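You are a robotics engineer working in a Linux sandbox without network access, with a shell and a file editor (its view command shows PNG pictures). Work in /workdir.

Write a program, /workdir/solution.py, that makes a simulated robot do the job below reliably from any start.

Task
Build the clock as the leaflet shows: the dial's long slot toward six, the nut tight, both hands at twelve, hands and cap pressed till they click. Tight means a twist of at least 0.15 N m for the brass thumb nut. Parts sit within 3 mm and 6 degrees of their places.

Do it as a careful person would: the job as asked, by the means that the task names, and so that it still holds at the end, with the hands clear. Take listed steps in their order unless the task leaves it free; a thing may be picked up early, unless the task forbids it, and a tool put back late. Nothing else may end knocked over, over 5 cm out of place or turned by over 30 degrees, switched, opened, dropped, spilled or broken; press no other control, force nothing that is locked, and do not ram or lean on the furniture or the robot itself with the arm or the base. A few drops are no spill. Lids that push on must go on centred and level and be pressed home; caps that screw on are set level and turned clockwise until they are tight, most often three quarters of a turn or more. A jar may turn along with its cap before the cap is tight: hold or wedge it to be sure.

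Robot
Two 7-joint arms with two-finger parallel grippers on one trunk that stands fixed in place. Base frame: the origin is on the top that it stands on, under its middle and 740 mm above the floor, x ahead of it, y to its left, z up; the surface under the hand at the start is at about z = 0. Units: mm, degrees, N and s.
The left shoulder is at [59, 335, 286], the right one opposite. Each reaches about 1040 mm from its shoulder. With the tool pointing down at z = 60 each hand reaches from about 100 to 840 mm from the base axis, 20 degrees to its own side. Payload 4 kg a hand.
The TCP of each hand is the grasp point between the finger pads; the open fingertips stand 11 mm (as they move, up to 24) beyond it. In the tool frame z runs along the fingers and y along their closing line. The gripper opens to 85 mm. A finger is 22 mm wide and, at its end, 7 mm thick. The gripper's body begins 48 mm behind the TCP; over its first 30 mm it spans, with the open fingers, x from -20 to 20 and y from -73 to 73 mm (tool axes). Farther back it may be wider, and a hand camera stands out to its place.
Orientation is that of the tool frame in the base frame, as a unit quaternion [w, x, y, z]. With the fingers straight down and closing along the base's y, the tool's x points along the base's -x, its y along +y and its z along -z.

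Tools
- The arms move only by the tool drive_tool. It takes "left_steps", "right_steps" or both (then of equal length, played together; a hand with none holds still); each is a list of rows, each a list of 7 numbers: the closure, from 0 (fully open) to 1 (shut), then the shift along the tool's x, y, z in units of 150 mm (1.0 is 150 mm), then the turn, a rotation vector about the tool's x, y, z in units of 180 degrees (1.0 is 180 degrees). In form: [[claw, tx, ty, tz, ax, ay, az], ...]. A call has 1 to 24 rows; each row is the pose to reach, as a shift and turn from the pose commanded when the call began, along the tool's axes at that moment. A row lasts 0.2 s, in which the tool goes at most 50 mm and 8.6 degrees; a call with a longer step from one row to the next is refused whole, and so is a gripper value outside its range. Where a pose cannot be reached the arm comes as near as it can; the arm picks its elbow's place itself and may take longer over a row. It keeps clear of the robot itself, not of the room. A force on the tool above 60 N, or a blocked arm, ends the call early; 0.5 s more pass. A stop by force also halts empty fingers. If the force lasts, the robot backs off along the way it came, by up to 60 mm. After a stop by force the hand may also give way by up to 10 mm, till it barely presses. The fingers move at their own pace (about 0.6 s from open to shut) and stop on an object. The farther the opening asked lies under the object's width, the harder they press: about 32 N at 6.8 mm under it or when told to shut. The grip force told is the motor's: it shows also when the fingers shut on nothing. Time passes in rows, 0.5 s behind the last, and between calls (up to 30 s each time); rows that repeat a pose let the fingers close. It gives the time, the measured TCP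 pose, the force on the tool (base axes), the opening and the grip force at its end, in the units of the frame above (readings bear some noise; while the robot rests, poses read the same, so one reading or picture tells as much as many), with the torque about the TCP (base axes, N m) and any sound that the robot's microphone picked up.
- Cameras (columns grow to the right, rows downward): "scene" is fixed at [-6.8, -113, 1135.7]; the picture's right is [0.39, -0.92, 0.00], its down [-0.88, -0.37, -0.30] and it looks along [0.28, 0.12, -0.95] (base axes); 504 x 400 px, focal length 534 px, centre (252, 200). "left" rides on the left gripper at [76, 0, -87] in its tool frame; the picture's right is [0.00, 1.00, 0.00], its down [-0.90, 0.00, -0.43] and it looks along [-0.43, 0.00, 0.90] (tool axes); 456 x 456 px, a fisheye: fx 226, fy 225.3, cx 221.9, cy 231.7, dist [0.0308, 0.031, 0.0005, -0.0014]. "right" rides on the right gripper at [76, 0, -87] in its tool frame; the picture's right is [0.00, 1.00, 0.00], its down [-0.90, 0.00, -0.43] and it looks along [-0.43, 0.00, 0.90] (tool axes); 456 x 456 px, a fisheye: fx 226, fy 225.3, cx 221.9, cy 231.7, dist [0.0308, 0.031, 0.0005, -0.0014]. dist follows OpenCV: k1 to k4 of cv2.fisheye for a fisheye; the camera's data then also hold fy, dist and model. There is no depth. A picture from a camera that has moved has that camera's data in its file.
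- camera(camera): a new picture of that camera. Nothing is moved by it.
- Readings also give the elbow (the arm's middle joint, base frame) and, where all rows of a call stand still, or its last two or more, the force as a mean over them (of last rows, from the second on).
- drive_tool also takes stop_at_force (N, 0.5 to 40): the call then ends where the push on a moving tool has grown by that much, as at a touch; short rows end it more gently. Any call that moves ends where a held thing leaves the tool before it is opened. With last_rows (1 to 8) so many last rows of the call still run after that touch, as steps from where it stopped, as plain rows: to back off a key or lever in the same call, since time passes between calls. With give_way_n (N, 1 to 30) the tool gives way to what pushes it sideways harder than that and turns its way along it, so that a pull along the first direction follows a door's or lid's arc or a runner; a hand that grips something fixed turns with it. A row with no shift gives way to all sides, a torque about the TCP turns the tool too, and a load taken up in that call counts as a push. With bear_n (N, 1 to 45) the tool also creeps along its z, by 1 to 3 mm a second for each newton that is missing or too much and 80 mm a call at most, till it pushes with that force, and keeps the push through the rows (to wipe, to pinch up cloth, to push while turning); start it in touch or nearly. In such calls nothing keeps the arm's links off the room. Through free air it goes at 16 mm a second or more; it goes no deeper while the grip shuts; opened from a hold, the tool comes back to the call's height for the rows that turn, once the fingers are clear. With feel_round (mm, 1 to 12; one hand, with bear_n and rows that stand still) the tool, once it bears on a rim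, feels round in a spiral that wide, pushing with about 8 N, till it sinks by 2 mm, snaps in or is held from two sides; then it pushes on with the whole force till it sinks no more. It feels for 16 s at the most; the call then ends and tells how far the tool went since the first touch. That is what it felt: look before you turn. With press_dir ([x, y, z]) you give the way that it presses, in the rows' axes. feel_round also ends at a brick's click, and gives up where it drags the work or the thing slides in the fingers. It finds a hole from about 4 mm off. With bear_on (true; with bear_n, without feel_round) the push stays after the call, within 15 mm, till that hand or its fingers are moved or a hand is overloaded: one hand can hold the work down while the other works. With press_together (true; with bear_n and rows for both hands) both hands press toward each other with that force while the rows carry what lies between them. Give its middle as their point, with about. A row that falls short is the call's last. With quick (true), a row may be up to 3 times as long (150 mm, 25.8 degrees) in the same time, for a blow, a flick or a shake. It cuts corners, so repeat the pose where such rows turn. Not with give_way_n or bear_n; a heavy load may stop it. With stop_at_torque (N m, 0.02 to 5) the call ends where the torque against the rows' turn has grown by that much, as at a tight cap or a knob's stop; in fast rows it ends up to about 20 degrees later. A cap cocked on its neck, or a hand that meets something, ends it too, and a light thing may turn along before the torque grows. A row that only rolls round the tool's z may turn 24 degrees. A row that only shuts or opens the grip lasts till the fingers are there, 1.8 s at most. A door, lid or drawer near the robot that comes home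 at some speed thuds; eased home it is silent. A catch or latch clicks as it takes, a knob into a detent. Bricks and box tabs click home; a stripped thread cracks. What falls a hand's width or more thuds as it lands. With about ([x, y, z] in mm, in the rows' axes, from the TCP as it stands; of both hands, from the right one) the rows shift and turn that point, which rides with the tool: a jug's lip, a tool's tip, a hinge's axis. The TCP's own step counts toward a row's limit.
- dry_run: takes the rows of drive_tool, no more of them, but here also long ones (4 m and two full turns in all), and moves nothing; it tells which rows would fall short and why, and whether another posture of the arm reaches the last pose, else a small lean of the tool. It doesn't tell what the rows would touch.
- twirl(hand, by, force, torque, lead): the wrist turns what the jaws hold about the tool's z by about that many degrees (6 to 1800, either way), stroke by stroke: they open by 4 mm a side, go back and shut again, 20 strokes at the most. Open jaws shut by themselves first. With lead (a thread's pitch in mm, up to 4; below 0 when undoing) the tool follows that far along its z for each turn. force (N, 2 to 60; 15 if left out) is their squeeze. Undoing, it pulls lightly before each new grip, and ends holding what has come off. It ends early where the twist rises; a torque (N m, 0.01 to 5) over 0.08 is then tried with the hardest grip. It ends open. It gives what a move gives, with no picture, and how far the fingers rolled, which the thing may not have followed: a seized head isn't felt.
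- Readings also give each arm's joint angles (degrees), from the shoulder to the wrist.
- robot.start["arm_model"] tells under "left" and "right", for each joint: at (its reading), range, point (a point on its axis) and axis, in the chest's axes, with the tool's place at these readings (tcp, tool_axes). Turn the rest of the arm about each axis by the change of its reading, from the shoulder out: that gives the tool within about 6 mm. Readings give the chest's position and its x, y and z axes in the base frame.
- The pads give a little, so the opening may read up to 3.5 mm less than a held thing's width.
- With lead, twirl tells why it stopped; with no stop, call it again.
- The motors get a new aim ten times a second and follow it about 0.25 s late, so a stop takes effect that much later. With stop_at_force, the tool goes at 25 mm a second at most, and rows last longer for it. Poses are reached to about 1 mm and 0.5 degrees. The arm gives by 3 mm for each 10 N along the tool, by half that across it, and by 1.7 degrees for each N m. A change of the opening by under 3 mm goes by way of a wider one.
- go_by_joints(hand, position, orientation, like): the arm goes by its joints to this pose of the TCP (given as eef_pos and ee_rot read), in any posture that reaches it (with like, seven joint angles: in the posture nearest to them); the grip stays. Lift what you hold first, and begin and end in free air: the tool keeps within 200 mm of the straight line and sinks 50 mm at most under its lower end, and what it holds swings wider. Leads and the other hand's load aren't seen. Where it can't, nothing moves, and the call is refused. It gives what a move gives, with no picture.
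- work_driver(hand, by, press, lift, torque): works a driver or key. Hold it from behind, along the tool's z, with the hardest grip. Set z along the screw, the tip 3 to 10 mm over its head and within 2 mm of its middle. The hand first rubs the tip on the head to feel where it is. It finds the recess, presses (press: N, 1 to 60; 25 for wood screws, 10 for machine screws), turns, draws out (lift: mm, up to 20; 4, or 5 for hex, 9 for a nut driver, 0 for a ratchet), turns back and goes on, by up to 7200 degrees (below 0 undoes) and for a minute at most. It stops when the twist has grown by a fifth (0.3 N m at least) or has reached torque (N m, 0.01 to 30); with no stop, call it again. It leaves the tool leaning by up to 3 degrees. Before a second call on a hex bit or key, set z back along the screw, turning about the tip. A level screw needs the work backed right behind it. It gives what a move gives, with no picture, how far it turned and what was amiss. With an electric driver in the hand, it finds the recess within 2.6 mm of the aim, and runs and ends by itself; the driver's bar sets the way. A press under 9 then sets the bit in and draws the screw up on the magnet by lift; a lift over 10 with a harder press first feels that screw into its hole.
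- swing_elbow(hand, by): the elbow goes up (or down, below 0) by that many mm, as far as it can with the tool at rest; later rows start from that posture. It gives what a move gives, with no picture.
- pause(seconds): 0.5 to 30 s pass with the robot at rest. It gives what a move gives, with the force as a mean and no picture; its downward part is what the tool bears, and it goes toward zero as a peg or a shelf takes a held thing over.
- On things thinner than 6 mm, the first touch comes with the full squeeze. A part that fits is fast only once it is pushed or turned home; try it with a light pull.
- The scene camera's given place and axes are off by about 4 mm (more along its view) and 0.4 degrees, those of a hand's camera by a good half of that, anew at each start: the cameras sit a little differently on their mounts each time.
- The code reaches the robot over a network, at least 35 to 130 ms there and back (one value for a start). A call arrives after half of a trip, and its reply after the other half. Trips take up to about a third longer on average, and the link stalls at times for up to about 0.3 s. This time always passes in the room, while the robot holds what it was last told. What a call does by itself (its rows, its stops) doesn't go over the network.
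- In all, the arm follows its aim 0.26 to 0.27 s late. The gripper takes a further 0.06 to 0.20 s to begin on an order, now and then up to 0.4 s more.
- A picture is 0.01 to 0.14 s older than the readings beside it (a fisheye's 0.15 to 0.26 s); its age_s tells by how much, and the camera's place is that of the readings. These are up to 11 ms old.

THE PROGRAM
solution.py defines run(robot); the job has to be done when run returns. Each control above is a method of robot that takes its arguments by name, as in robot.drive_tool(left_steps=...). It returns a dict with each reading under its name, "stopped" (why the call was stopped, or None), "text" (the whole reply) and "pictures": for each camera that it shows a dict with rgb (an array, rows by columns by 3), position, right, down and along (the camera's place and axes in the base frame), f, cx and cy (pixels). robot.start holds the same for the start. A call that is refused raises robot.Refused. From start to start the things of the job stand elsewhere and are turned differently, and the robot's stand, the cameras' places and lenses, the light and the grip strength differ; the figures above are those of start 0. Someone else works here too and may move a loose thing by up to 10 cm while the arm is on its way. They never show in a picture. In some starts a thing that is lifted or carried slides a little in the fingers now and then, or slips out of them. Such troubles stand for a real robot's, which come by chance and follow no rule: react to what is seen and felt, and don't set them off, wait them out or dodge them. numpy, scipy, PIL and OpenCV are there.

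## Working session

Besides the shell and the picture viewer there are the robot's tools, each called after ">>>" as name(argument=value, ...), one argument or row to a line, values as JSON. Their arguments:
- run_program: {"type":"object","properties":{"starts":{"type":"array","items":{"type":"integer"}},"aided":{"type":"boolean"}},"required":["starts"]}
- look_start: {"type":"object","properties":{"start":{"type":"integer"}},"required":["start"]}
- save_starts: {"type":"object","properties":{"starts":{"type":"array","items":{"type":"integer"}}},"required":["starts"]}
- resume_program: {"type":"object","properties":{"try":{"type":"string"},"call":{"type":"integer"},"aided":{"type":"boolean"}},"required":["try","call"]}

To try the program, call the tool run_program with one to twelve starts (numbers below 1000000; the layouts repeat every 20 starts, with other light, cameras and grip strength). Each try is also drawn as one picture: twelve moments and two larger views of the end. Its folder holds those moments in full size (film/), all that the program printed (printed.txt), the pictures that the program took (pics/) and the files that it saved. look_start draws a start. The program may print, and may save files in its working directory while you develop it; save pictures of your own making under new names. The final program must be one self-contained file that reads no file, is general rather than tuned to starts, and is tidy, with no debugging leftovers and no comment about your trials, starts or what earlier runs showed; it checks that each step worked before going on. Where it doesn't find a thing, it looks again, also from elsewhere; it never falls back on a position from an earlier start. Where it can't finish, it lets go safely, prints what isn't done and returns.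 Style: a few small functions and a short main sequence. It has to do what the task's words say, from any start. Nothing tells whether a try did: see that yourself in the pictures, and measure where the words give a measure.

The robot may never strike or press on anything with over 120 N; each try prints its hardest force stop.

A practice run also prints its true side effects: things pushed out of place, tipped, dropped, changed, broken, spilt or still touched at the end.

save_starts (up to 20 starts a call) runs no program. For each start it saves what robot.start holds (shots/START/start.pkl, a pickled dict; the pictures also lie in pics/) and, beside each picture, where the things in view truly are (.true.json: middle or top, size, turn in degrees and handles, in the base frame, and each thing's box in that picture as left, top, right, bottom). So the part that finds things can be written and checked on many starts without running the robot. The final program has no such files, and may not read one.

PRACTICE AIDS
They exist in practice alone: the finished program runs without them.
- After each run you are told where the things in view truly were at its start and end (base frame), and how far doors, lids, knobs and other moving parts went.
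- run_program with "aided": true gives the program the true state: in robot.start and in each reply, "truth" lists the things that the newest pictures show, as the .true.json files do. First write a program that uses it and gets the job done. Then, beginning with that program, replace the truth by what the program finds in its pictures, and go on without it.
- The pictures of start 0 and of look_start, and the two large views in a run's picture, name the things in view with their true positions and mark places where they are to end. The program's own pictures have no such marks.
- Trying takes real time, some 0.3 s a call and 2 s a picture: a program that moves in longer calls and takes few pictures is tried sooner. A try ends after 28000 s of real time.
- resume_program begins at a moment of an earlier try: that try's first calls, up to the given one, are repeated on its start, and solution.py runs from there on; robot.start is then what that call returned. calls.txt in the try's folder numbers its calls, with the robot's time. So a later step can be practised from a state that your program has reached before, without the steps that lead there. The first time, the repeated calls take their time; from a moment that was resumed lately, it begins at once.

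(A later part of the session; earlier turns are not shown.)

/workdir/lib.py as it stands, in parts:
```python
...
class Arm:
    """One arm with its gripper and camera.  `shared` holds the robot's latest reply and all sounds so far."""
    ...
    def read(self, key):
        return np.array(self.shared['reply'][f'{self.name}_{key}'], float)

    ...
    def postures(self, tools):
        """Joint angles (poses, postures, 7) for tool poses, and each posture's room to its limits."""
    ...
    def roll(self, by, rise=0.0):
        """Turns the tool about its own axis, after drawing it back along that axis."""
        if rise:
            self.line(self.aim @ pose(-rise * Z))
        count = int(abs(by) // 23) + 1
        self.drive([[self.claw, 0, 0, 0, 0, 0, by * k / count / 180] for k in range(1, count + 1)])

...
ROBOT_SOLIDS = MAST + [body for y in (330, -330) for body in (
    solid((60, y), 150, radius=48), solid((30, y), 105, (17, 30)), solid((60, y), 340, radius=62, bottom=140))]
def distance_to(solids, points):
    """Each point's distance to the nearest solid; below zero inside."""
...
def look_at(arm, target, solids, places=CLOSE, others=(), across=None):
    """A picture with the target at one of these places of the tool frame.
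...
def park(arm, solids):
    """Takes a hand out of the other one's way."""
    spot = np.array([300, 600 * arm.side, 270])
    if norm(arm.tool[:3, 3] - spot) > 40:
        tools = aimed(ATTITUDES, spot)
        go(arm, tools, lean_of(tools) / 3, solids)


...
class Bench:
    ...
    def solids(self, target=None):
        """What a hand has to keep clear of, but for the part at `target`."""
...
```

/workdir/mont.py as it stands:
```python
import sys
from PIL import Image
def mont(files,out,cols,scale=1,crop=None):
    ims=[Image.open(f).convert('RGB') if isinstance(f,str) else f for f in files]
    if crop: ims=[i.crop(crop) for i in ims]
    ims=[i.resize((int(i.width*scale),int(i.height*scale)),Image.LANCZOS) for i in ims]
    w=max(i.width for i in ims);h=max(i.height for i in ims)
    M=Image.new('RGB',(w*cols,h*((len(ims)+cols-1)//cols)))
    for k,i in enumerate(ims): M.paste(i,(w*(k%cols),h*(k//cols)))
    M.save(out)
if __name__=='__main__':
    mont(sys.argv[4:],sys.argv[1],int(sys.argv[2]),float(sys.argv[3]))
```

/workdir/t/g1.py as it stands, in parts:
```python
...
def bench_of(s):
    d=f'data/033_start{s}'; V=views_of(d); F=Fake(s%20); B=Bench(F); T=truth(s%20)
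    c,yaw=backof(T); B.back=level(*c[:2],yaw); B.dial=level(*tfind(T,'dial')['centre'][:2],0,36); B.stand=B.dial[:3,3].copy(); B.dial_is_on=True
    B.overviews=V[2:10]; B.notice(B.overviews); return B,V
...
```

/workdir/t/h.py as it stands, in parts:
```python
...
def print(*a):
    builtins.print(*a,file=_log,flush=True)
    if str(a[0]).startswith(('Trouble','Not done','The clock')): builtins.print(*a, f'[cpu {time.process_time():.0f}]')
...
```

```bash
cd /workdir && cat > t/r1.py <<'EOF'
import sys,time; sys.path.insert(0,'.')
from dd import *
import lib, collections
from g1 import bench_of
stats=collections.Counter()
def setq(arm,goal,q):
    r=arm.shared['reply']; r[arm.name+'_eef_pos']=goal[:3,3]; r[arm.name+'_ee_rot']=np.roll(Rotation.from_matrix(goal[:3,:3]).as_quat(),1); r[arm.name+'_joint angles']=q; r[arm.name+'_gripper_width']=30; arm.aim=goal
def line(arm,goal,*a,**k):
    o,room=arm.postures(goal[None]); q=o[0,np.abs(o[0]-arm.read('joint angles')).sum(-1).argmin()]; setq(arm,goal,q); stats['line']+=1
def swing(arm,goal,q): setq(arm,goal,q); stats['swing']+=1
Arm.line=line; Arm.swing=swing; Arm.look=lambda a:None
def pr(*a):
    stats[a[0].strip()+(str(a[1]) if 'legs' in a[0] else '')]+=1
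    if 'NO' in a[0]: print(*a)
lib.print=pr
rng=np.random.default_rng(1)
for s in (26,35):
    B,V=bench_of(s); B.arms[0].robot.Refused=KeyError
    t=time.time()
    for k in range(60):
        arm=B.arms[rng.integers(2)]
        p=np.array([rng.uniform(-30,B.stand[0]+100),arm.side*rng.uniform(-350,600),10])
        if distance_to(ROBOT_SOLIDS,p[None])[0]<10: continue
        try:
            if rng.random()<0.3: park(arm,B.solids())
            look_at(arm,p,B.solids()); stats['ok']+=1
        except Trouble as e: print(e,p); stats['fail']+=1
    print(s,stats,time.time()-t)
EOF
cd /workdir && PYTHONPATH=t python3 t/r1.py
```

```text
Traceback (most recent call last):
  File "/workdir/t/r1.py", line 2, in <module>
    from dd import *
  File "/workdir/dd.py", line 3, in <module>
    from lib import *
  File "/workdir/lib.py", line 9, in <module>
    import cv2
ModuleNotFoundError: No module named 'cv2'
```

```bash
cd /workdir && python3 t/r1.py
```

```text
NO WAY left [429.4 164.4 248.2] [ 360.76 -153.61   70.  ] [ -4.  21. -38.  97.  14.  67. 142.] [58. 48. -0. 78.  0. 54. 82.]
NO WAY left [429.4 164.4 248.2] [ 360.76 -272.48   70.  ] [ -4.  21. -38.  97.  14.  67. 142.] [ 55.  65. -28.  45.  26.  74. 145.]
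NO WAY right [ 300. -600.  270.] [ 373.39 -224.73   70.  ] [-48.  10.   0. 103.   0.  67.  48.] [ -1.  29. -25. 127.  25.  29.  76.]
NO WAY right [ 339.68 -205.27   70.  ] [-108.33 -166.09   55.17] [ 24.  25.   0. 131.  -0.  24. -24.] [ 120.   30.  -25.  133.   25.   33. -106.]
NO WAY right [ -82.19 -202.14   52.34] [ 300. -600.  270.] [ 99.  34. -47. 141.  39.  32. 100.] [-10.  13.  47. 103. -10.  68.   0.]
NO WAY right [ -82.19 -202.14   52.34] [ 300. -600.  270.] [ 99.  34. -47. 141.  39.  32. 100.] [-10.  13.  47. 103. -10.  68. 140.]
NO WAY right [ -82.19 -202.14   52.34] [ 300. -600.  270.] [ 99.  34. -47. 141.  39.  32. 100.] [-10.  13.  47. 103. -10.  68.  60.]
NO WAY right [ -82.19 -202.14   52.34] [ 300. -600.  270.] [ 99.  34. -47. 141.  39.  32. 100.] [-48.  10.   0. 103.  -0.  67. -92.]
NO WAY right [ -82.19 -202.14   52.34] [ 300. -600.  270.] [ 99.  34. -47. 141.  39.  32. 100.] [ -10.   13.   47.  103.  -10.   68. -140.]
NO WAY right [ -82.19 -202.14   52.34] [ 300. -600.  270.] [ 99.  34. -47. 141.  39.  32. 100.] [-10.  13.  47. 103. -10.  68. 100.]
NO WAY right [ -82.19 -202.14   52.34] [ 300. -600.  270.] [ 99.  34. -47. 141.  39.  32. 100.] [-48.  10.   0. 103.  -0.  67. -52.]
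NO WAY right [ -82.19 -202.14   52.34] [ 300. -600.  270.] [ 99.  34. -47. 141.  39.  32. 100.] [-48.  10.   0. 103.   0.  67. 148.]
the right hand cannot get there [ 196.32 -365.38   10.  ]
NO WAY right [ -82.19 -202.14   52.34] [ 300. -600.  270.] [ 99.  34. -47. 141.  39.  32. 100.] [-10.  13.  47. 103. -10.  68.   0.]
NO WAY right [ -82.19 -202.14   52.34] [ 300. -600.  270.] [ 99.  34. -47. 141.  39.  32. 100.] [-10.  13.  47. 103. -10.  68. 140.]
NO WAY right [ -82.19 -202.14   52.34] [ 300. -600.  270.] [ 99.  34. -47. 141.  39.  32. 100.] [-10.  13.  47. 103. -10.  68.  60.]
NO WAY right [ -82.19 -202.14   52.34] [ 300. -600.  270.] [ 99.  34. -47. 141.  39.  32. 100.] [-48.  10.   0. 103.  -0.  67. -92.]
NO WAY right [ -82.19 -202.14   52.34] [ 300. -600.  270.] [ 99.  34. -47. 141.  39.  32. 100.] [ -10.   13.   47.  103.  -10.   68. -140.]
NO WAY right [ -82.19 -202.14   52.34] [ 300. -600.  270.] [ 99.  34. -47. 141.  39.  32. 100.] [-10.  13.  47. 103. -10.  68. 100.]
NO WAY right [ -82.19 -202.14   52.34] [ 300. -600.  270.] [ 99.  34. -47. 141.  39.  32. 100.] [-48.  10.   0. 103.  -0.  67. -52.]
NO WAY right [ -82.19 -202.14   52.34] [ 300. -600.  270.] [ 99.  34. -47. 141.  39.  32. 100.] [-48.  10.   0. 103.   0.  67. 148.]
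the right hand cannot get there [ 272.7  -397.74   10.  ]
NO WAY right [ -82.19 -202.14   52.34] [ 300. -600.  270.] [ 99.  34. -47. 141.  39.  32. 100.] [-10.  13.  47. 103. -10.  68.   0.]
NO WAY right [ -82.19 -202.14   52.34] [ 300. -600.  270.] [ 99.  34. -47. 141.  39.  32. 100.] [-10.  13.  47. 103. -10.  68. 140.]
NO WAY right [ -82.19 -202.14   52.34] [ 300. -600.  270.] [ 99.  34. -47. 141.  39.  32. 100.] [-10.  13.  47. 103. -10.  68.  60.]
NO WAY right [ -82.19 -202.14   52.34] [ 300. -600.  270.] [ 99.  34. -47. 141.  39.  32. 100.] [-48.  10.   0. 103.  -0.  67. -92.]
NO WAY right [ -82.19 -202.14   52.34] [ 300. -600.  270.] [ 99.  34. -47. 141.  39.  32. 100.] [ -10.   13.   47.  103.  -10.   68. -140.]
NO WAY right [ -82.19 -202.14   52.34] [ 300. -600.  270.] [ 99.  34. -47. 141.  39.  32. 100.] [-10.  13.  47. 103. -10.  68. 100.]
NO WAY right [ -82.19 -202.14   52.34] [ 300. -600.  270.] [ 99.  34. -47. 141.  39.  32. 100.] [-48.  10.   0. 103.  -0.  67. -52.]
NO WAY right [ -82.19 -202.14   52.34] [ 300. -600.  270.] [ 99.  34. -47. 141.  39.  32. 100.] [-48.  10.   0. 103.   0.  67. 148.]
the right hand cannot get there [325.45 168.24  10.  ]
NO WAY right [ -82.19 -202.14   52.34] [ 300. -600.  270.] [ 99.  34. -47. 141.  39.  32. 100.] [-10.  13.  47. 103. -10.  68.   0.]
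NO WAY right [ -82.19 -202.14   52.34] [ 300. -600.  270.] [ 99.  34. -47. 141.  39.  32. 100.] [-10.  13.  47. 103. -10.  68. 140.]
NO WAY right [ -82.19 -202.14   52.34] [ 300. -600.  270.] [ 99.  34. -47. 141.  39.  32. 100.] [-10.  13.  47. 103. -10.  68.  60.]
NO WAY right [ -82.19 -202.14   52.34] [ 300. -600.  270.] [ 99.  34. -47. 141.  39.  32. 100.] [-48.  10.   0. 103.  -0.  67. -92.]
NO WAY right [ -82.19 -202.14   52.34] [ 300. -600.  270.] [ 99.  34. -47. 141.  39.  32. 100.] [ -10.   13.   47.  103.  -10.   68. -140.]
NO WAY right [ -82.19 -202.14   52.34] [ 300. -600.  270.] [ 99.  34. -47. 141.  39.  32. 100.] [-10.  13.  47. 103. -10.  68. 100.]
NO WAY right [ -82.19 -202.14   52.34] [ 300. -600.  270.] [ 99.  34. -47. 141.  39.  32. 100.] [-48.  10.   0. 103.  -0.  67. -52.]
NO WAY right [ -82.19 -202.14   52.34] [ 300. -600.  270.] [ 99.  34. -47. 141.  39.  32. 100.] [-48.  10.   0. 103.   0.  67. 148.]
the right hand cannot get there [ 288.92 -443.79   10.  ]
NO WAY right [ -82.19 -202.14   52.34] [  99.49 -142.14   68.16] [ 99.  34. -47. 141.  39.  32. 100.] [ 65.  32. -23. 130.  18.  45.  96.]
NO WAY right [ -37.7  -193.05   65.42] [130.08 -87.09  57.55] [104.  37. -44. 136.  35.  48. 102.] [ 71.  29.  -0. 130.  -4.  33.  73.]
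NO WAY right [-49.61 -88.64  70.  ] [ 300. -600.  270.] [ 76.  31. -51. 138.  50.  32. 132.] [-10.  13.  47. 103. -10.  68.  40.]
NO WAY right [-49.61 -88.64  70.  ] [ 300. -600.  270.] [ 76.  31. -51. 138.  50.  32. 132.] [-10.  13.  47. 103. -10.  68. 140.]
NO WAY right [-49.61 -88.64  70.  ] [ 300. -600.  270.] [ 76.  31. -51. 138.  50.  32. 132.] [-48.  10.   0. 103.  -0.  67. -52.]
NO WAY right [-49.61 -88.64  70.  ] [ 300. -600.  270.] [ 76.  31. -51. 138.  50.  32. 132.] [-10.  13.  47. 103. -10.  68. 100.]
NO WAY right [-49.61 -88.64  70.  ] [ 300. -600.  270.] [ 76.  31. -51. 138.  50.  32. 132.] [ -48.   10.    0.  103.   -0.   67. -112.]
NO WAY right [-49.61 -88.64  70.  ] [ 300. -600.  270.] [ 76.  31. -51. 138.  50.  32. 132.] [-106.   37.  -94.  103.   37.   82.  145.]
NO WAY right [-49.61 -88.64  70.  ] [ 300. -600.  270.] [ 76.  31. -51. 138.  50.  32. 132.] [-48.  10.   0. 103.  -0.  67. -12.]
NO WAY right [-49.61 -88.64  70.  ] [ 300. -600.  270.] [ 76.  31. -51. 138.  50.  32. 132.] [-48.  10.   0. 103.   0.  67. 148.]
the right hand cannot get there [ 157.26 -210.03   10.  ]
NO WAY right [-49.61 -88.64  70.  ] [322.54  51.73  70.  ] [ 76.  31. -51. 138.  50.  32. 132.] [ 43.  39. -20. 101.  18.  42. 108.]
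NO WAY right [-49.61 -88.64  70.  ] [336.97  68.92  70.  ] [ 76.  31. -51. 138.  50.  32. 132.] [ 67.  41.  19.  97. -18.  45.  60.]
NO WAY right [-49.61 -88.64  70.  ] [208.94 187.1   70.  ] [ 76.  31. -51. 138.  50.  32. 132.] [ 43.  60. -61.  85.  55.  68. 147.]
NO WAY right [-49.61 -88.64  70.  ] [228.39  35.12  70.  ] [ 76.  31. -51. 138.  50.  32. 132.] [ 93.  39.  41. 113. -38.  42.  -9.]
NO WAY right [-49.61 -88.64  70.  ] [266.72  28.37  70.  ] [ 76.  31. -51. 138.  50.  32. 132.] [ 60.  34.   0. 111.   0.  35.  80.]
NO WAY right [-49.61 -88.64  70.  ] [266.72 205.09  70.  ] [ 76.  31. -51. 138.  50.  32. 132.] [ 60.  50. -16.  76.  15.  56. 140.]
NO WAY right [-49.61 -88.64  70.  ] [183.92  76.17  70.  ] [ 76.  31. -51. 138.  50.  32. 132.] [ 99.  40.  40. 109. -37.  44. -59.]
NO WAY right [-49.61 -88.64  70.  ] [288.83  32.26  70.  ] [ 76.  31. -51. 138.  50.  32. 132.] [ 84.  41.  39. 108. -36.  44.  36.]
the right hand cannot get there [262.54 116.73  10.  ]
NO WAY right [-49.61 -88.64  70.  ] [342.44 202.06  70.  ] [ 76.  31. -51. 138.  50.  32. 132.] [62. 52. -0. 69.  0. 59. 78.]
NO WAY right [-49.61 -88.64  70.  ] [364.55 205.96  70.  ] [ 76.  31. -51. 138.  50.  32. 132.] [60. 54. -0. 65. -0. 61. -0.]
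NO WAY right [-49.61 -88.64  70.  ] [374.58 234.47  70.  ] [ 76.  31. -51. 138.  50.  32. 132.] [ 61.  58.   0.  55.   0.  66. 139.]
NO WAY right [-49.61 -88.64  70.  ] [259.64 249.86  70.  ] [ 76.  31. -51. 138.  50.  32. 132.] [ 71.  54.   0.  66.  -0.  61. -91.]
NO WAY right [-49.61 -88.64  70.  ] [284.66 220.04  70.  ] [ 76.  31. -51. 138.  50.  32. 132.] [68. 51. -0. 71.  0. 58. 32.]
NO WAY right [-49.61 -88.64  70.  ] [279.03 329.88  64.63] [ 76.  31. -51. 138.  50.  32. 132.] [ 65.  62. -28.  55.  38.  63. 146.]
NO WAY right [-49.61 -88.64  70.  ] [304.1  208.82  70.  ] [ 76.  31. -51. 138.  50.  32. 132.] [ 66.  51.  -0.  72.  -0.  57. -46.]
NO WAY right [-49.61 -88.64  70.  ] [372.4  208.82  70.  ] [ 76.  31. -51. 138.  50.  32. 132.] [ 60.  55.   0.  63.   0.  62. 100.]
the right hand cannot get there [338.25 290.42  10.  ]
NO WAY right [-49.61 -88.64  70.  ] [336.26 115.36  70.  ] [ 76.  31. -51. 138.  50.  32. 132.] [ 58.  44.  -0.  88.   0.  48. 122.]
NO WAY right [-49.61 -88.64  70.  ] [350.69 132.56  70.  ] [ 76.  31. -51. 138.  50.  32. 132.] [58. 46. -0. 83.  0. 51. 42.]
NO WAY right [-49.61 -88.64  70.  ] [249.97 264.82  70.  ] [ 76.  31. -51. 138.  50.  32. 132.] [ 55.  61. -43.  62.  40.  70. 145.]
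NO WAY right [-49.61 -88.64  70.  ] [242.11  98.76  70.  ] [ 76.  31. -51. 138.  50.  32. 132.] [ 91.  43.  37. 101. -34.  48. -17.]
NO WAY right [-49.61 -88.64  70.  ] [280.44  92.    70.  ] [ 76.  31. -51. 138.  50.  32. 132.] [62. 39.  0. 99.  0. 42. 78.]
NO WAY right [-49.61 -88.64  70.  ] [272.08 268.72  70.  ] [ 76.  31. -51. 138.  50.  32. 132.] [  71.   57.    0.   59.   -0.   64. -111.]
NO WAY right [-49.61 -88.64  70.  ] [302.55  95.9   70.  ] [ 76.  31. -51. 138.  50.  32. 132.] [ 82.  45.  36.  96. -33.  50.  27.]
NO WAY right [-49.61 -88.64  70.  ] [354.88 139.8   70.  ] [ 76.  31. -51. 138.  50.  32. 132.] [ 58.  47.  -0.  81.   0.  52. 142.]
the right hand cannot get there [276.26 180.36  10.  ]
NO WAY right [-49.61 -88.64  70.  ] [254.67  76.96  70.  ] [ 76.  31. -51. 138.  50.  32. 132.] [ 51.  38. -20. 104.  19.  41. 139.]
NO WAY right [-49.61 -88.64  70.  ] [336.78 -30.86  70.  ] [ 76.  31. -51. 138.  50.  32. 132.] [ 47.  33.   0. 112.   0.  35.  73.]
NO WAY right [-49.61 -88.64  70.  ] [176.06  36.4   70.  ] [ 76.  31. -51. 138.  50.  32. 132.] [ 26.  61. -80. 117.  67.  69. 144.]
NO WAY right [-49.61 -88.64  70.  ] [162.75  -0.18  70.  ] [ 76.  31. -51. 138.  50.  32. 132.] [105.  35.  45. 124. -42.  37.  10.]
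NO WAY right [-49.61 -88.64  70.  ] [329.1   29.16  70.  ] [ 76.  31. -51. 138.  50.  32. 132.] [ 53.  37.   0. 104.   0.  39. 107.]
NO WAY right [-49.61 -88.64  70.  ] [216.34  70.2   70.  ] [ 76.  31. -51. 138.  50.  32. 132.] [ 95.  41.  39. 108. -36.  44. -55.]
NO WAY right [-49.61 -88.64  70.  ] [311.9  -37.46  70.  ] [ 76.  31. -51. 138.  50.  32. 132.] [ 66.  33.  23. 116. -22.  35.  52.]
NO WAY right [-49.61 -88.64  70.  ] [224.2   73.06  70.  ] [ 76.  31. -51. 138.  50.  32. 132.] [ 42.  41. -39. 107.  36.  45. 139.]
the right hand cannot get there [250.49 -11.4   10.  ]
NO WAY right [-49.61 -88.64  70.  ] [ 300. -600.  270.] [ 76.  31. -51. 138.  50.  32. 132.] [-10.  13.  47. 103. -10.  68.  40.]
NO WAY right [-49.61 -88.64  70.  ] [ 300. -600.  270.] [ 76.  31. -51. 138.  50.  32. 132.] [-10.  13.  47. 103. -10.  68. 140.]
NO WAY right [-49.61 -88.64  70.  ] [ 300. -600.  270.] [ 76.  31. -51. 138.  50.  32. 132.] [-48.  10.   0. 103.  -0.  67. -52.]
NO WAY right [-49.61 -88.64  70.  ] [ 300. -600.  270.] [ 76.  31. -51. 138.  50.  32. 132.] [-10.  13.  47. 103. -10.  68. 100.]
NO WAY right [-49.61 -88.64  70.  ] [ 300. -600.  270.] [ 76.  31. -51. 138.  50.  32. 132.] [ -48.   10.    0.  103.   -0.   67. -112.]
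NO WAY right [-49.61 -88.64  70.  ] [ 300. -600.  270.] [ 76.  31. -51. 138.  50.  32. 132.] [-106.   37.  -94.  103.   37.   82.  145.]
NO WAY right [-49.61 -88.64  70.  ] [ 300. -600.  270.] [ 76.  31. -51. 138.  50.  32. 132.] [-48.  10.   0. 103.  -0.  67. -12.]
NO WAY right [-49.61 -88.64  70.  ] [ 300. -600.  270.] [ 76.  31. -51. 138.  50.  32. 132.] [-48.  10.   0. 103.   0.  67. 148.]
the right hand cannot get there [  56.96 -596.33   10.  ]
NO WAY left [  -1.76 -193.45   70.  ] [ 192.88 -247.22   70.  ] [  97.   44.   -0.   88.   -0.   48. -137.] [  77.   51.    0.   72.   -0.   57. -137.]
NO WAY left [  -1.76 -193.45   70.  ] [ 200.55 -268.32   70.  ] [  97.   44.   -0.   88.   -0.   48. -137.] [ 77.  54.  -0.  65.  -0.  61. -57.]
NO WAY left [  -1.76 -193.45   70.  ] [ 345.78 -231.25   70.  ] [  97.   44.   -0.   88.   -0.   48. -137.] [  75.   59.   29.   61.  -27.   67. -148.]
NO WAY left [  -1.76 -193.45   70.  ] [ 353.6  -179.96   70.  ] [  97.   44.   -0.   88.   -0.   48. -137.] [60. 51.  0. 73. -0. 57. 40.]
NO WAY left [  -1.76 -193.45   70.  ] [ 245.02 -309.36   70.  ] [  97.   44.   -0.   88.   -0.   48. -137.] [ 74.  62.  -0.  48.  -0.  70. -94.]
NO WAY left [  -1.76 -193.45   70.  ] [ 357.78 -268.32   70.  ] [  97.   44.   -0.   88.   -0.   48. -137.] [64. 62.  0. 47.  0. 71. 96.]
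NO WAY left [  -1.76 -193.45   70.  ] [ 215.38 -247.27   70.  ] [  97.   44.   -0.   88.   -0.   48. -137.] [ 75.  52.   0.  70.  -0.  58. -15.]
NO WAY left [  -1.76 -193.45   70.  ] [ 342.96 -208.25   70.  ] [  97.   44.   -0.   88.   -0.   48. -137.] [  89.   70.   69.   67.  -63.   80. -148.]
the left hand cannot get there [ 279.17 -227.76   10.  ]
NO WAY right [-49.61 -88.64  70.  ] [ 374.17 -470.39   70.  ] [ 76.  31. -51. 138.  50.  32. 132.] [-24.  28.  -0. 124.   0.  28. 144.]
NO WAY right [-49.61 -88.64  70.  ] [ 340.46 -320.93   70.  ] [ 76.  31. -51. 138.  50.  32. 132.] [ 24.  26.  28. 135. -29.  25.  29.]
NO WAY right [-49.61 -88.64  70.  ] [ 370.17 -326.5    70.  ] [ 76.  31. -51. 138.  50.  32. 132.] [-50.  59. -84. 130.  68.  66. 146.]
NO WAY right [-49.61 -88.64  70.  ] [ 326.57 -398.23   86.25] [ 76.  31. -51. 138.  50.  32. 132.] [ -6.  25.   0. 127.  12.  38.  57.]
NO WAY right [-49.61 -88.64  70.  ] [ 321.06 -378.41   81.16] [ 76.  31. -51. 138.  50.  32. 132.] [ 16.  33.  48. 130. -42.  47.   5.]
NO WAY right [-49.61 -88.64  70.  ] [ 415.46 -320.93  110.  ] [ 76.  31. -51. 138.  50.  32. 132.] [-34.  31. -50. 120.  35.  44. 143.]
NO WAY right [-49.61 -88.64  70.  ] [ 347.19 -345.78   70.  ] [ 76.  31. -51. 138.  50.  32. 132.] [ -3.  24.  -0. 134.   0.  22.  43.]
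NO WAY right [-49.61 -88.64  70.  ] [ 346.87 -315.56   70.  ] [ 76.  31. -51. 138.  50.  32. 132.] [ 40.  32.  50. 134. -47.  33. -52.]
the right hand cannot get there [ 400.46 -385.93   10.  ]
NO WAY right [-49.61 -88.64  70.  ] [ 366.36 -152.14   70.  ] [ 76.  31. -51. 138.  50.  32. 132.] [ 30.  29.   0. 122.  -0.  29. 150.]
NO WAY right [-49.61 -88.64  70.  ] [ 359.95 -287.51   70.  ] [ 76.  31. -51. 138.  50.  32. 132.] [  8.  25.   0. 132.   0.  24.  72.]
NO WAY right [-49.61 -88.64  70.  ] [ 355.15 -171.65   70.  ] [ 76.  31. -51. 138.  50.  32. 132.] [ 61.  35.  46. 126. -43.  37. -44.]
NO WAY right [-49.61 -88.64  70.  ] [ 370.15 -197.63   70.  ] [ 76.  31. -51. 138.  50.  32. 132.] [ 23.  27.   0. 125.   0.  27.  97.]
NO WAY right [-49.61 -88.64  70.  ] [ 324.54 -289.15   60.34] [ 76.  31. -51. 138.  50.  32. 132.] [ 20.  31.  24. 129. -30.  37.  49.]
< truncated lines 120-135 >
...8.64  70.  ] [ -2.33 227.42  70.  ] [ 76.  31. -51. 138.  50.  32. 132.] [ 68.  61. -60.  80.  54.  70. 147.]
NO WAY right [-49.61 -88.64  70.  ] [152.03 212.71  70.  ] [ 76.  31. -51. 138.  50.  32. 132.] [ 80.  46.   0.  82.   0.  51. 140.]
NO WAY right [-49.61 -88.64  70.  ] [ 30.13 142.34  70.  ] [ 76.  31. -51. 138.  50.  32. 132.] [117.  44.  37.  99. -34.  48. -44.]
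NO WAY right [-49.61 -88.64  70.  ] [ 68.47 135.58  70.  ] [ 76.  31. -51. 138.  50.  32. 132.] [ 89.  38.   0. 101.   0.  41.  51.]
NO WAY right [-49.61 -88.64  70.  ] [-14.33 183.38  70.  ] [ 76.  31. -51. 138.  50.  32. 132.] [ 109.   44.   18.   90.  -16.   49. -105.]
NO WAY right [-49.61 -88.64  70.  ] [128.08 204.43  70.  ] [ 76.  31. -51. 138.  50.  32. 132.] [ 73.  46. -17.  85.  16.  51. 145.]
the right hand cannot get there [ 64.28 223.94  10.  ]
NO WAY right [-49.61 -88.64  70.  ] [   1.88 -648.32   70.  ] [ 76.  31. -51. 138.  50.  32. 132.] [-81.  28.  26. 128. -26.  29. 147.]
NO WAY right [-49.61 -88.64  70.  ] [  96.03 -631.72   70.  ] [ 76.  31. -51. 138.  50.  32. 132.] [-48.  33.  48. 131. -46.  34. -49.]
NO WAY right [-49.61 -88.64  70.  ] [  89.62 -637.09   70.  ] [ 76.  31. -51. 138.  50.  32. 132.] [-105.   27.  -27.  131.   27.   27.  136.]
NO WAY right [-49.61 -88.64  70.  ] [ 108.55 -573.46   62.39] [ 76.  31. -51. 138.  50.  32. 132.] [-42.  35.  45. 131. -32.  39.  12.]
NO WAY right [-49.61 -88.64  70.  ] [ -42.58 -607.28   70.  ] [ 76.  31. -51. 138.  50.  32. 132.] [-74.  32.  49. 133. -47.  34. 140.]
NO WAY right [-49.61 -88.64  70.  ] [  40.21 -655.08   70.  ] [ 76.  31. -51. 138.  50.  32. 132.] [-60.  34.  46. 128. -44.  36. -81.]
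NO WAY right [-49.61 -88.64  70.  ] [ 117.16 -589.39   75.79] [ 76.  31. -51. 138.  50.  32. 132.] [-51.  34.  47. 129. -41.  47. -10.]
NO WAY right [-49.61 -88.64  70.  ] [  31.85 -655.08   70.  ] [ 76.  31. -51. 138.  50.  32. 132.] [-95.  27.  -0. 127.   0.  26. 135.]
the right hand cannot get there [  36.03 -566.72   10.  ]
NO WAY right [-49.61 -88.64  70.  ] [349.4 143.4  70. ] [ 76.  31. -51. 138.  50.  32. 132.] [59. 47.  0. 81.  0. 52. 81.]
NO WAY right [-49.61 -88.64  70.  ] [381.55 175.81  70.  ] [ 76.  31. -51. 138.  50.  32. 132.] [ 58.  52.  -0.  70.   0.  58. 142.]
NO WAY right [-49.61 -88.64  70.  ] [371.51 147.3   70.  ] [ 76.  31. -51. 138.  50.  32. 132.] [57. 49.  0. 77. -0. 54.  3.]
NO WAY right [-49.61 -88.64  70.  ] [266.61 191.2   70.  ] [ 76.  31. -51. 138.  50.  32. 132.] [ 68.  48.   0.  80.  -0.  53. -88.]
NO WAY right [-49.61 -88.64  70.  ] [296.43 277.25  70.  ] [ 76.  31. -51. 138.  50.  32. 132.] [ 50.  68. -55.  53.  51.  78. 148.]
NO WAY right [-49.61 -88.64  70.  ] [291.63 161.39  70.  ] [ 76.  31. -51. 138.  50.  32. 132.] [65. 46. -0. 84.  0. 50. 35.]
NO WAY right [-49.61 -88.64  70.  ] [311.07 150.16  70.  ] [ 76.  31. -51. 138.  50.  32. 132.] [ 62.  46.  -0.  84.  -0.  50. -42.]
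NO WAY right [-49.61 -88.64  70.  ] [379.37 150.16  70.  ] [ 76.  31. -51. 138.  50.  32. 132.] [ 56.  49.  -0.  76.   0.  55. 104.]
the right hand cannot get there [345.22 231.76  10.  ]
NO WAY right [-49.61 -88.64  70.  ] [ 376.81 -102.17   70.  ] [ 76.  31. -51. 138.  50.  32. 132.] [ 36.  32.   0. 116.   0.  33. 124.]
NO WAY right [-49.61 -88.64  70.  ] [ 368.96 -105.03   70.  ] [ 76.  31. -51. 138.  50.  32. 132.] [ 53.  33.  23. 117. -22.  34.  45.]
NO WAY right [-49.61 -88.64  70.  ] [316.37  63.89  70.  ] [ 76.  31. -51. 138.  50.  32. 132.] [ 26.  49. -52. 100.  47.  55. 143.]
NO WAY right [-49.61 -88.64  70.  ] [282.66  44.43  70.  ] [ 76.  31. -51. 138.  50.  32. 132.] [ 85.  41.  39. 107. -36.  45. -27.]
NO WAY right [-49.61 -88.64  70.  ] [376.81  61.03  70.  ] [ 76.  31. -51. 138.  50.  32. 132.] [ 40.  43. -18.  93.  17.  47. 135.]
NO WAY right [-49.61 -88.64  70.  ] [302.72 -90.95  79.83] [ 76.  31. -51. 138.  50.  32. 132.] [ 38.  31.  -0. 116. -11.  43.  71.]
NO WAY right [-49.61 -88.64  70.  ] [258.2   21.44  60.26] [ 76.  31. -51. 138.  50.  32. 132.] [ 27.  45. -58. 124.  74.  47. 145.]
NO WAY right [-49.61 -88.64  70.  ] [338.48  67.79  70.  ] [ 76.  31. -51. 138.  50.  32. 132.] [ 77.  45.  36.  97. -33.  49. -67.]
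the right hand cannot get there [342.66 -20.57  10.  ]
NO WAY right [-49.61 -88.64  70.  ] [ 300. -600.  270.] [ 76.  31. -51. 138.  50.  32. 132.] [-10.  13.  47. 103. -10.  68.  40.]
NO WAY right [-49.61 -88.64  70.  ] [ 300. -600.  270.] [ 76.  31. -51. 138.  50.  32. 132.] [-10.  13.  47. 103. -10.  68. 140.]
NO WAY right [-49.61 -88.64  70.  ] [ 300. -600.  270.] [ 76.  31. -51. 138.  50.  32. 132.] [-48.  10.   0. 103.  -0.  67. -52.]
NO WAY right [-49.61 -88.64  70.  ] [ 300. -600.  270.] [ 76.  31. -51. 138.  50.  32. 132.] [-10.  13.  47. 103. -10.  68. 100.]
NO WAY right [-49.61 -88.64  70.  ] [ 300. -600.  270.] [ 76.  31. -51. 138.  50.  32. 132.] [ -48.   10.    0.  103.   -0.   67. -112.]
NO WAY right [-49.61 -88.64  70.  ] [ 300. -600.  270.] [ 76.  31. -51. 138.  50.  32. 132.] [-106.   37.  -94.  103.   37.   82.  145.]
NO WAY right [-49.61 -88.64  70.  ] [ 300. -600.  270.] [ 76.  31. -51. 138.  50.  32. 132.] [-48.  10.   0. 103.  -0.  67. -12.]
NO WAY right [-49.61 -88.64  70.  ] [ 300. -600.  270.] [ 76.  31. -51. 138.  50.  32. 132.] [-48.  10.   0. 103.   0.  67. 148.]
the right hand cannot get there [ 145.23 -543.89   10.  ]
NO WAY right [-49.61 -88.64  70.  ] [142.96  75.94  70.  ] [ 76.  31. -51. 138.  50.  32. 132.] [ 63.  35. -21. 111.  20.  37. 122.]
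NO WAY right [-49.61 -88.64  70.  ] [226.52  -1.19  70.  ] [ 76.  31. -51. 138.  50.  32. 132.] [ 63.  30.   0. 120.   0.  30.  77.]
NO WAY right [-49.61 -88.64  70.  ] [192.37  57.96  70.  ] [ 76.  31. -51. 138.  50.  32. 132.] [ 27.  62. -79. 112.  67.  70. 148.]
NO WAY right [-49.61 -88.64  70.  ] [200.18 -38.48  70.  ] [ 76.  31. -51. 138.  50.  32. 132.] [ 84.  28.  26. 128. -26.  29.  42.]
NO WAY right [-49.61 -88.64  70.  ] [102.45  43.53  70.  ] [ 76.  31. -51. 138.  50.  32. 132.] [113.  37.  43. 118. -40.  40. -24.]
NO WAY right [-49.61 -88.64  70.  ] [198.77  52.58  70.  ] [ 76.  31. -51. 138.  50.  32. 132.] [ 70.  33.   0. 113.   0.  34. 110.]
NO WAY right [-49.61 -88.64  70.  ] [213.21  35.38  70.  ] [ 76.  31. -51. 138.  50.  32. 132.] [ 30.  45. -57. 115.  51.  50. 144.]
NO WAY right [-49.61 -88.64  70.  ] [225.07 -31.88  70.  ] [ 76.  31. -51. 138.  50.  32. 132.] [ 61.  28.  -0. 125.   0.  28.  59.]
the right hand cannot get there [138.77 -12.42  10.  ]
NO WAY right [-108.88  -99.43   70.  ] [ 300. -600.  270.] [ 90.  32. -50. 134.  48.  33. 123.] [-10.  13.  47. 103. -10.  68. 120.]
NO WAY right [-108.88  -99.43   70.  ] [ 300. -600.  270.] [ 90.  32. -50. 134.  48.  33. 123.] [-10.  13.  47. 103. -10.  68.  20.]
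NO WAY right [-108.88  -99.43   70.  ] [ 300. -600.  270.] [ 90.  32. -50. 134.  48.  33. 123.] [-48.  10.   0. 103.  -0.  67. -72.]
NO WAY right [-108.88  -99.43   70.  ] [ 300. -600.  270.] [ 90.  32. -50. 134.  48.  33. 123.] [-48.  10.   0. 103.   0.  67. 148.]
NO WAY right [-108.88  -99.43   70.  ] [ 300. -600.  270.] [ 90.  32. -50. 134.  48.  33. 123.] [-10.  13.  47. 103. -10.  68.  60.]
NO WAY right [-108.88  -99.43   70.  ] [ 300. -600.  270.] [ 90.  32. -50. 134.  48.  33. 123.] [ -48.   10.    0.  103.   -0.   67. -132.]
NO WAY right [-108.88  -99.43   70.  ] [ 300. -600.  270.] [ 90.  32. -50. 134.  48.  33. 123.] [-48.  10.   0. 103.  -0.  67. -32.]
NO WAY right [-108.88  -99.43   70.  ] [ 300. -600.  270.] [ 90.  32. -50. 134.  48.  33. 123.] [-10.  13.  47. 103. -10.  68. 100.]
the right hand cannot get there [301.46 -70.65  10.  ]
NO WAY left [354.19 440.77  70.  ] [ 375.1  -245.65   70.  ] [-21.  26.  -0. 129.   0.  25. 121.] [61. 60.  0. 52.  0. 68. 79.]
NO WAY right [-108.88  -99.43   70.  ] [ 361.22 -167.2    70.  ] [ 90.  32. -50. 134.  48.  33. 123.] [ 10.  30. -25. 124.  24.  30. 147.]
NO WAY right [-108.88  -99.43   70.  ] [ 353.37 -333.26   70.  ] [ 90.  32. -50. 134.  48.  33. 123.] [ 21.  26.  28. 133. -28.  26.  90.]
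NO WAY right [-108.88  -99.43   70.  ] [ 335.21 -182.59   70.  ] [ 90.  32. -50. 134.  48.  33. 123.] [ 63.  33.  48. 130. -45.  35.  -1.]
NO WAY right [-108.88  -99.43   70.  ] [ 363.4  -192.85   70.  ] [ 90.  32. -50. 134.  48.  33. 123.] [ 24.  27.  -0. 126.   0.  27. 136.]
NO WAY right [-108.88  -99.43   70.  ] [ 353.37 -164.34   70.  ] [ 90.  32. -50. 134.  48.  33. 123.] [ 62.  35.  46. 125. -43.  37. -46.]
NO WAY right [-108.88  -99.43   70.  ] [ 312.82 -326.32   82.2 ] [ 90.  32. -50. 134.  48.  33. 123.] [  7.  25.  -0. 130.   8.  37. 107.]
NO WAY right [-108.88  -99.43   70.  ] [ 357.36 -308.24   70.  ] [ 90.  32. -50. 134.  48.  33. 123.] [  4.  25.  -0. 132.   0.  23.  36.]
NO WAY right [-108.88  -99.43   70.  ] [ 300.78 -164.34  110.  ] [ 90.  32. -50. 134.  48.  33. 123.] [-19.  45. -83. 131.  55.  58. 142.]
the right hand cannot get there [ 327.07 -248.8    10.  ]
NO WAY right [-82.06 -93.98  70.  ] [ 300. -600.  270.] [ 84.  31. -50. 136.  49.  32. 127.] [-10.  13.  47. 103. -10.  68.  40.]
NO WAY right [-82.06 -93.98  70.  ] [ 300. -600.  270.] [ 84.  31. -50. 136.  49.  32. 127.] [-10.  13.  47. 103. -10.  68. 140.]
NO WAY right [-82.06 -93.98  70.  ] [ 300. -600.  270.] [ 84.  31. -50. 136.  49.  32. 127.] [-48.  10.   0. 103.  -0.  67. -52.]
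NO WAY right [-82.06 -93.98  70.  ] [ 300. -600.  270.] [ 84.  31. -50. 136.  49.  32. 127.] [-10.  13.  47. 103. -10.  68. 100.]
NO WAY right [-82.06 -93.98  70.  ] [ 300. -600.  270.] [ 84.  31. -50. 136.  49.  32. 127.] [ -48.   10.    0.  103.   -0.   67. -112.]
NO WAY right [-82.06 -93.98  70.  ] [ 300. -600.  270.] [ 84.  31. -50. 136.  49.  32. 127.] [-106.   37.  -94.  103.   37.   82.  145.]
NO WAY right [-82.06 -93.98  70.  ] [ 300. -600.  270.] [ 84.  31. -50. 136.  49.  32. 127.] [-48.  10.   0. 103.  -0.  67. -12.]
NO WAY right [-82.06 -93.98  70.  ] [ 300. -600.  270.] [ 84.  31. -50. 136.  49.  32. 127.] [-10.  13.  47. 103. -10.  68.  80.]
the right hand cannot get there [181.34 228.76  10.  ]
NO WAY right [-82.06 -93.98  70.  ] [ 359.68 -411.95   70.  ] [ 84.  31. -50. 136.  49.  32. 127.] [  5.  28.  27. 130. -27.  27.  63.]
NO WAY right [-82.06 -93.98  70.  ] [ 366.54 -280.74   70.  ] [ 84.  31. -50. 136.  49.  32. 127.] [-11.  28. -27. 130.  27.  27. 143.]
NO WAY right [-82.06 -93.98  70.  ] [ 347.36 -257.38   70.  ] [ 84.  31. -50. 136.  49.  32. 127.] [ 50.  32.  49. 133. -47.  34.  -5.]
NO WAY right [-82.06 -93.98  70.  ] [ 310.3  -408.99   85.65] [ 84.  31. -50. 136.  49.  32. 127.] [ 13.  26.  28. 130.  -6.  36. 119.]
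NO WAY right [-82.06 -93.98  70.  ] [ 355.72 -257.38   70.  ] [ 84.  31. -50. 136.  49.  32. 127.] [-30.  41. -64. 131.  57.  44. 146.]
NO WAY right [-82.06 -93.98  70.  ] [ 377.83 -430.2   110.  ] [ 84.  31. -50. 136.  49.  32. 127.] [  6.  24.  30. 124. -20.  37.  98.]
NO WAY right [-82.06 -93.98  70.  ] [ 362.77 -421.89   84.16] [ 84.  31. -50. 136.  49.  32. 127.] [ -6.  26.   0. 125.  19.  35. 130.]
NO WAY right [-82.06 -93.98  70.  ] [ 359.68 -279.53   70.  ] [ 84.  31. -50. 136.  49.  32. 127.] [ 45.  33.  48. 131. -46.  34.  19.]
the right hand cannot get there [ 351.54 -345.74   10.  ]
26 Counter({'NO WAY': 199, 'swing': 45, 'line': 45, 'ok': 33, 'fail': 24, 'legs2': 7, 'legs5': 3, 'legs3': 1}) 52.953782081604004
NO WAY left [113.81  69.79  70.  ] [ 124.94 -102.79   70.  ] [ 78.  22.   0. 138.   0.  20. 102.] [ 81.  36.   0. 107.   0.  38.  99.]
NO WAY left [113.81  69.79  70.  ] [ 139.37 -119.99   70.  ] [ 78.  22.   0. 138.   0.  20. 102.] [104.  43.  38. 103. -35.  47.  51.]
NO WAY left [113.81  69.79  70.  ] [  -9.5  -215.59   70.  ] [ 78.  22.   0. 138.   0.  20. 102.] [ 68.  60. -60.  82.  54.  69. 145.]
NO WAY left [113.81  69.79  70.  ] [ 152.68 -156.57   70.  ] [ 78.  22.   0. 138.   0.  20. 102.] [ 79.  41.  -0.  95.   0.  44. 141.]
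NO WAY left [113.81  69.79  70.  ] [ -22.81 -179.02   70.  ] [ 78.  22.   0. 138.   0.  20. 102.] [110.  44.  18.  90. -17.  48. -46.]
NO WAY left [113.81  69.79  70.  ] [ 152.68 -179.02   70.  ] [ 78.  22.   0. 138.   0.  20. 102.] [80. 43. -0. 90.  0. 47. 60.]
NO WAY left [113.81  69.79  70.  ] [ -13.68 -127.23   70.  ] [ 78.  22.   0. 138.   0.  20. 102.] [123.  43.  37. 101. -34.  47. -89.]
NO WAY left [113.81  69.79  70.  ] [ 151.23 -187.25   70.  ] [ 78.  22.   0. 138.   0.  20. 102.] [ 70.  45. -18.  88.  16.  50. 147.]
the left hand cannot get there [  64.94 -167.79   10.  ]
NO WAY right [-51.87 156.2   70.  ] [239.33 252.66  70.  ] [ 92.  42. -18.  94.  17.  46. -97.] [ 73.  53.  -0.  67.  -0.  60. -73.]
NO WAY right [-51.87 156.2   70.  ] [235.54 298.15  70.  ] [ 92.  42. -18.  94.  17.  46. -97.] [  74.   59.   -0.   53.   -0.   67. -134.]
NO WAY right [-51.87 156.2   70.  ] [224.9  269.86  70.  ] [ 92.  42. -18.  94.  17.  46. -97.] [75. 55.  0. 63. -0. 62.  5.]
NO WAY left [ 212.85 -237.71   70.  ] [ 102.19 -155.59   70.  ] [75. 51. -0. 73.  0. 57. 45.] [85. 40. -0. 96.  0. 43. 55.]
NO WAY left [ 212.85 -237.71   70.  ] [ -11.84 -228.83   70.  ] [75. 51. -0. 73.  0. 57. 45.] [ 97.  48.   0.  79.   0.  53. 143.]
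NO WAY left [ 212.85 -237.71   70.  ] [ 68.04 -73.99  70.  ] [75. 51. -0. 73.  0. 57. 45.] [104.  34.  22. 113. -21.  36.  11.]
NO WAY left [ 212.85 -237.71   70.  ] [ -45.55 -209.37   70.  ] [75. 51. -0. 73.  0. 57. 45.] [ 101.   46.    0.   82.   -0.   51. -101.]
NO WAY left [ 212.85 -237.71   70.  ] [  93.06 -103.81   70.  ] [75. 51. -0. 73.  0. 57. 45.] [ 72.  37. -21. 107.  19.  39.  96.]
NO WAY left [ 212.85 -237.71   70.  ] [ -71.84 -163.83   70.  ] [75. 51. -0. 73.  0. 57. 45.] [ 69.  65. -74.  91.  65.  75. 147.]
NO WAY left [ 212.85 -237.71   70.  ] [ -73.29 -155.59   70.  ] [75. 51. -0. 73.  0. 57. 45.] [117.  43.  18.  93. -17.  47. -51.]
NO WAY left [ 212.85 -237.71   70.  ] [ 100.74 -124.91   70.  ] [75. 51. -0. 73.  0. 57. 45.] [ 85.  37.   0. 103.   0.  40.  35.]
the left hand cannot get there [  14.45 -144.37   10.  ]
NO WAY right [266.29   8.3   70.  ] [ -36.65 -148.18   74.92] [ 59.  32.   0. 115.   0.  33.  61.] [112.  32. -24. 130.  25.  48.  84.]
NO WAY right [266.29   8.3   70.  ] [ -72.46 -266.73   61.  ] [ 59.  32.   0. 115.   0.  33.  61.] [135.  37.   0. 132. -12.  46. -44.]
NO WAY right [266.29   8.3   70.  ] [ -95.19 -214.02   67.  ] [ 59.  32.   0. 115.   0.  33.  61.] [115.  38. -43. 130.  29.  50. 119.]
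NO WAY left [  76.94 -108.61   70.  ] [ 468.31 -257.4    55.17] [ 74.  37. -20. 106.  19.  40.  95.] [58. 62. -0. 52.  7. 56. 59.]
NO WAY left [  76.94 -108.61   70.  ] [ 460.55 -260.32   54.06] [ 74.  37. -20. 106.  19.  40.  95.] [ 58.  62.   0.  53.   7.  55. -42.]
NO WAY left [  76.94 -108.61   70.  ] [ 412.3  -318.26   56.21] [ 74.  37. -20. 106.  19.  40.  95.] [62. 64. -0. 46.  0. 58. -2.]
NO WAY right [370.87 141.17  70.  ] [128.51 -34.84  70.  ] [ 57.  48.  -0.  79.  -0.  53. -17.] [112.  33.  48. 131. -46.  34. -89.]
35 Counter({'NO WAY': 225, 'swing': 141, 'line': 128, 'ok': 90, 'legs2': 34, 'fail': 26, 'legs5': 4, 'legs3': 3}) 21.34955406188965
```

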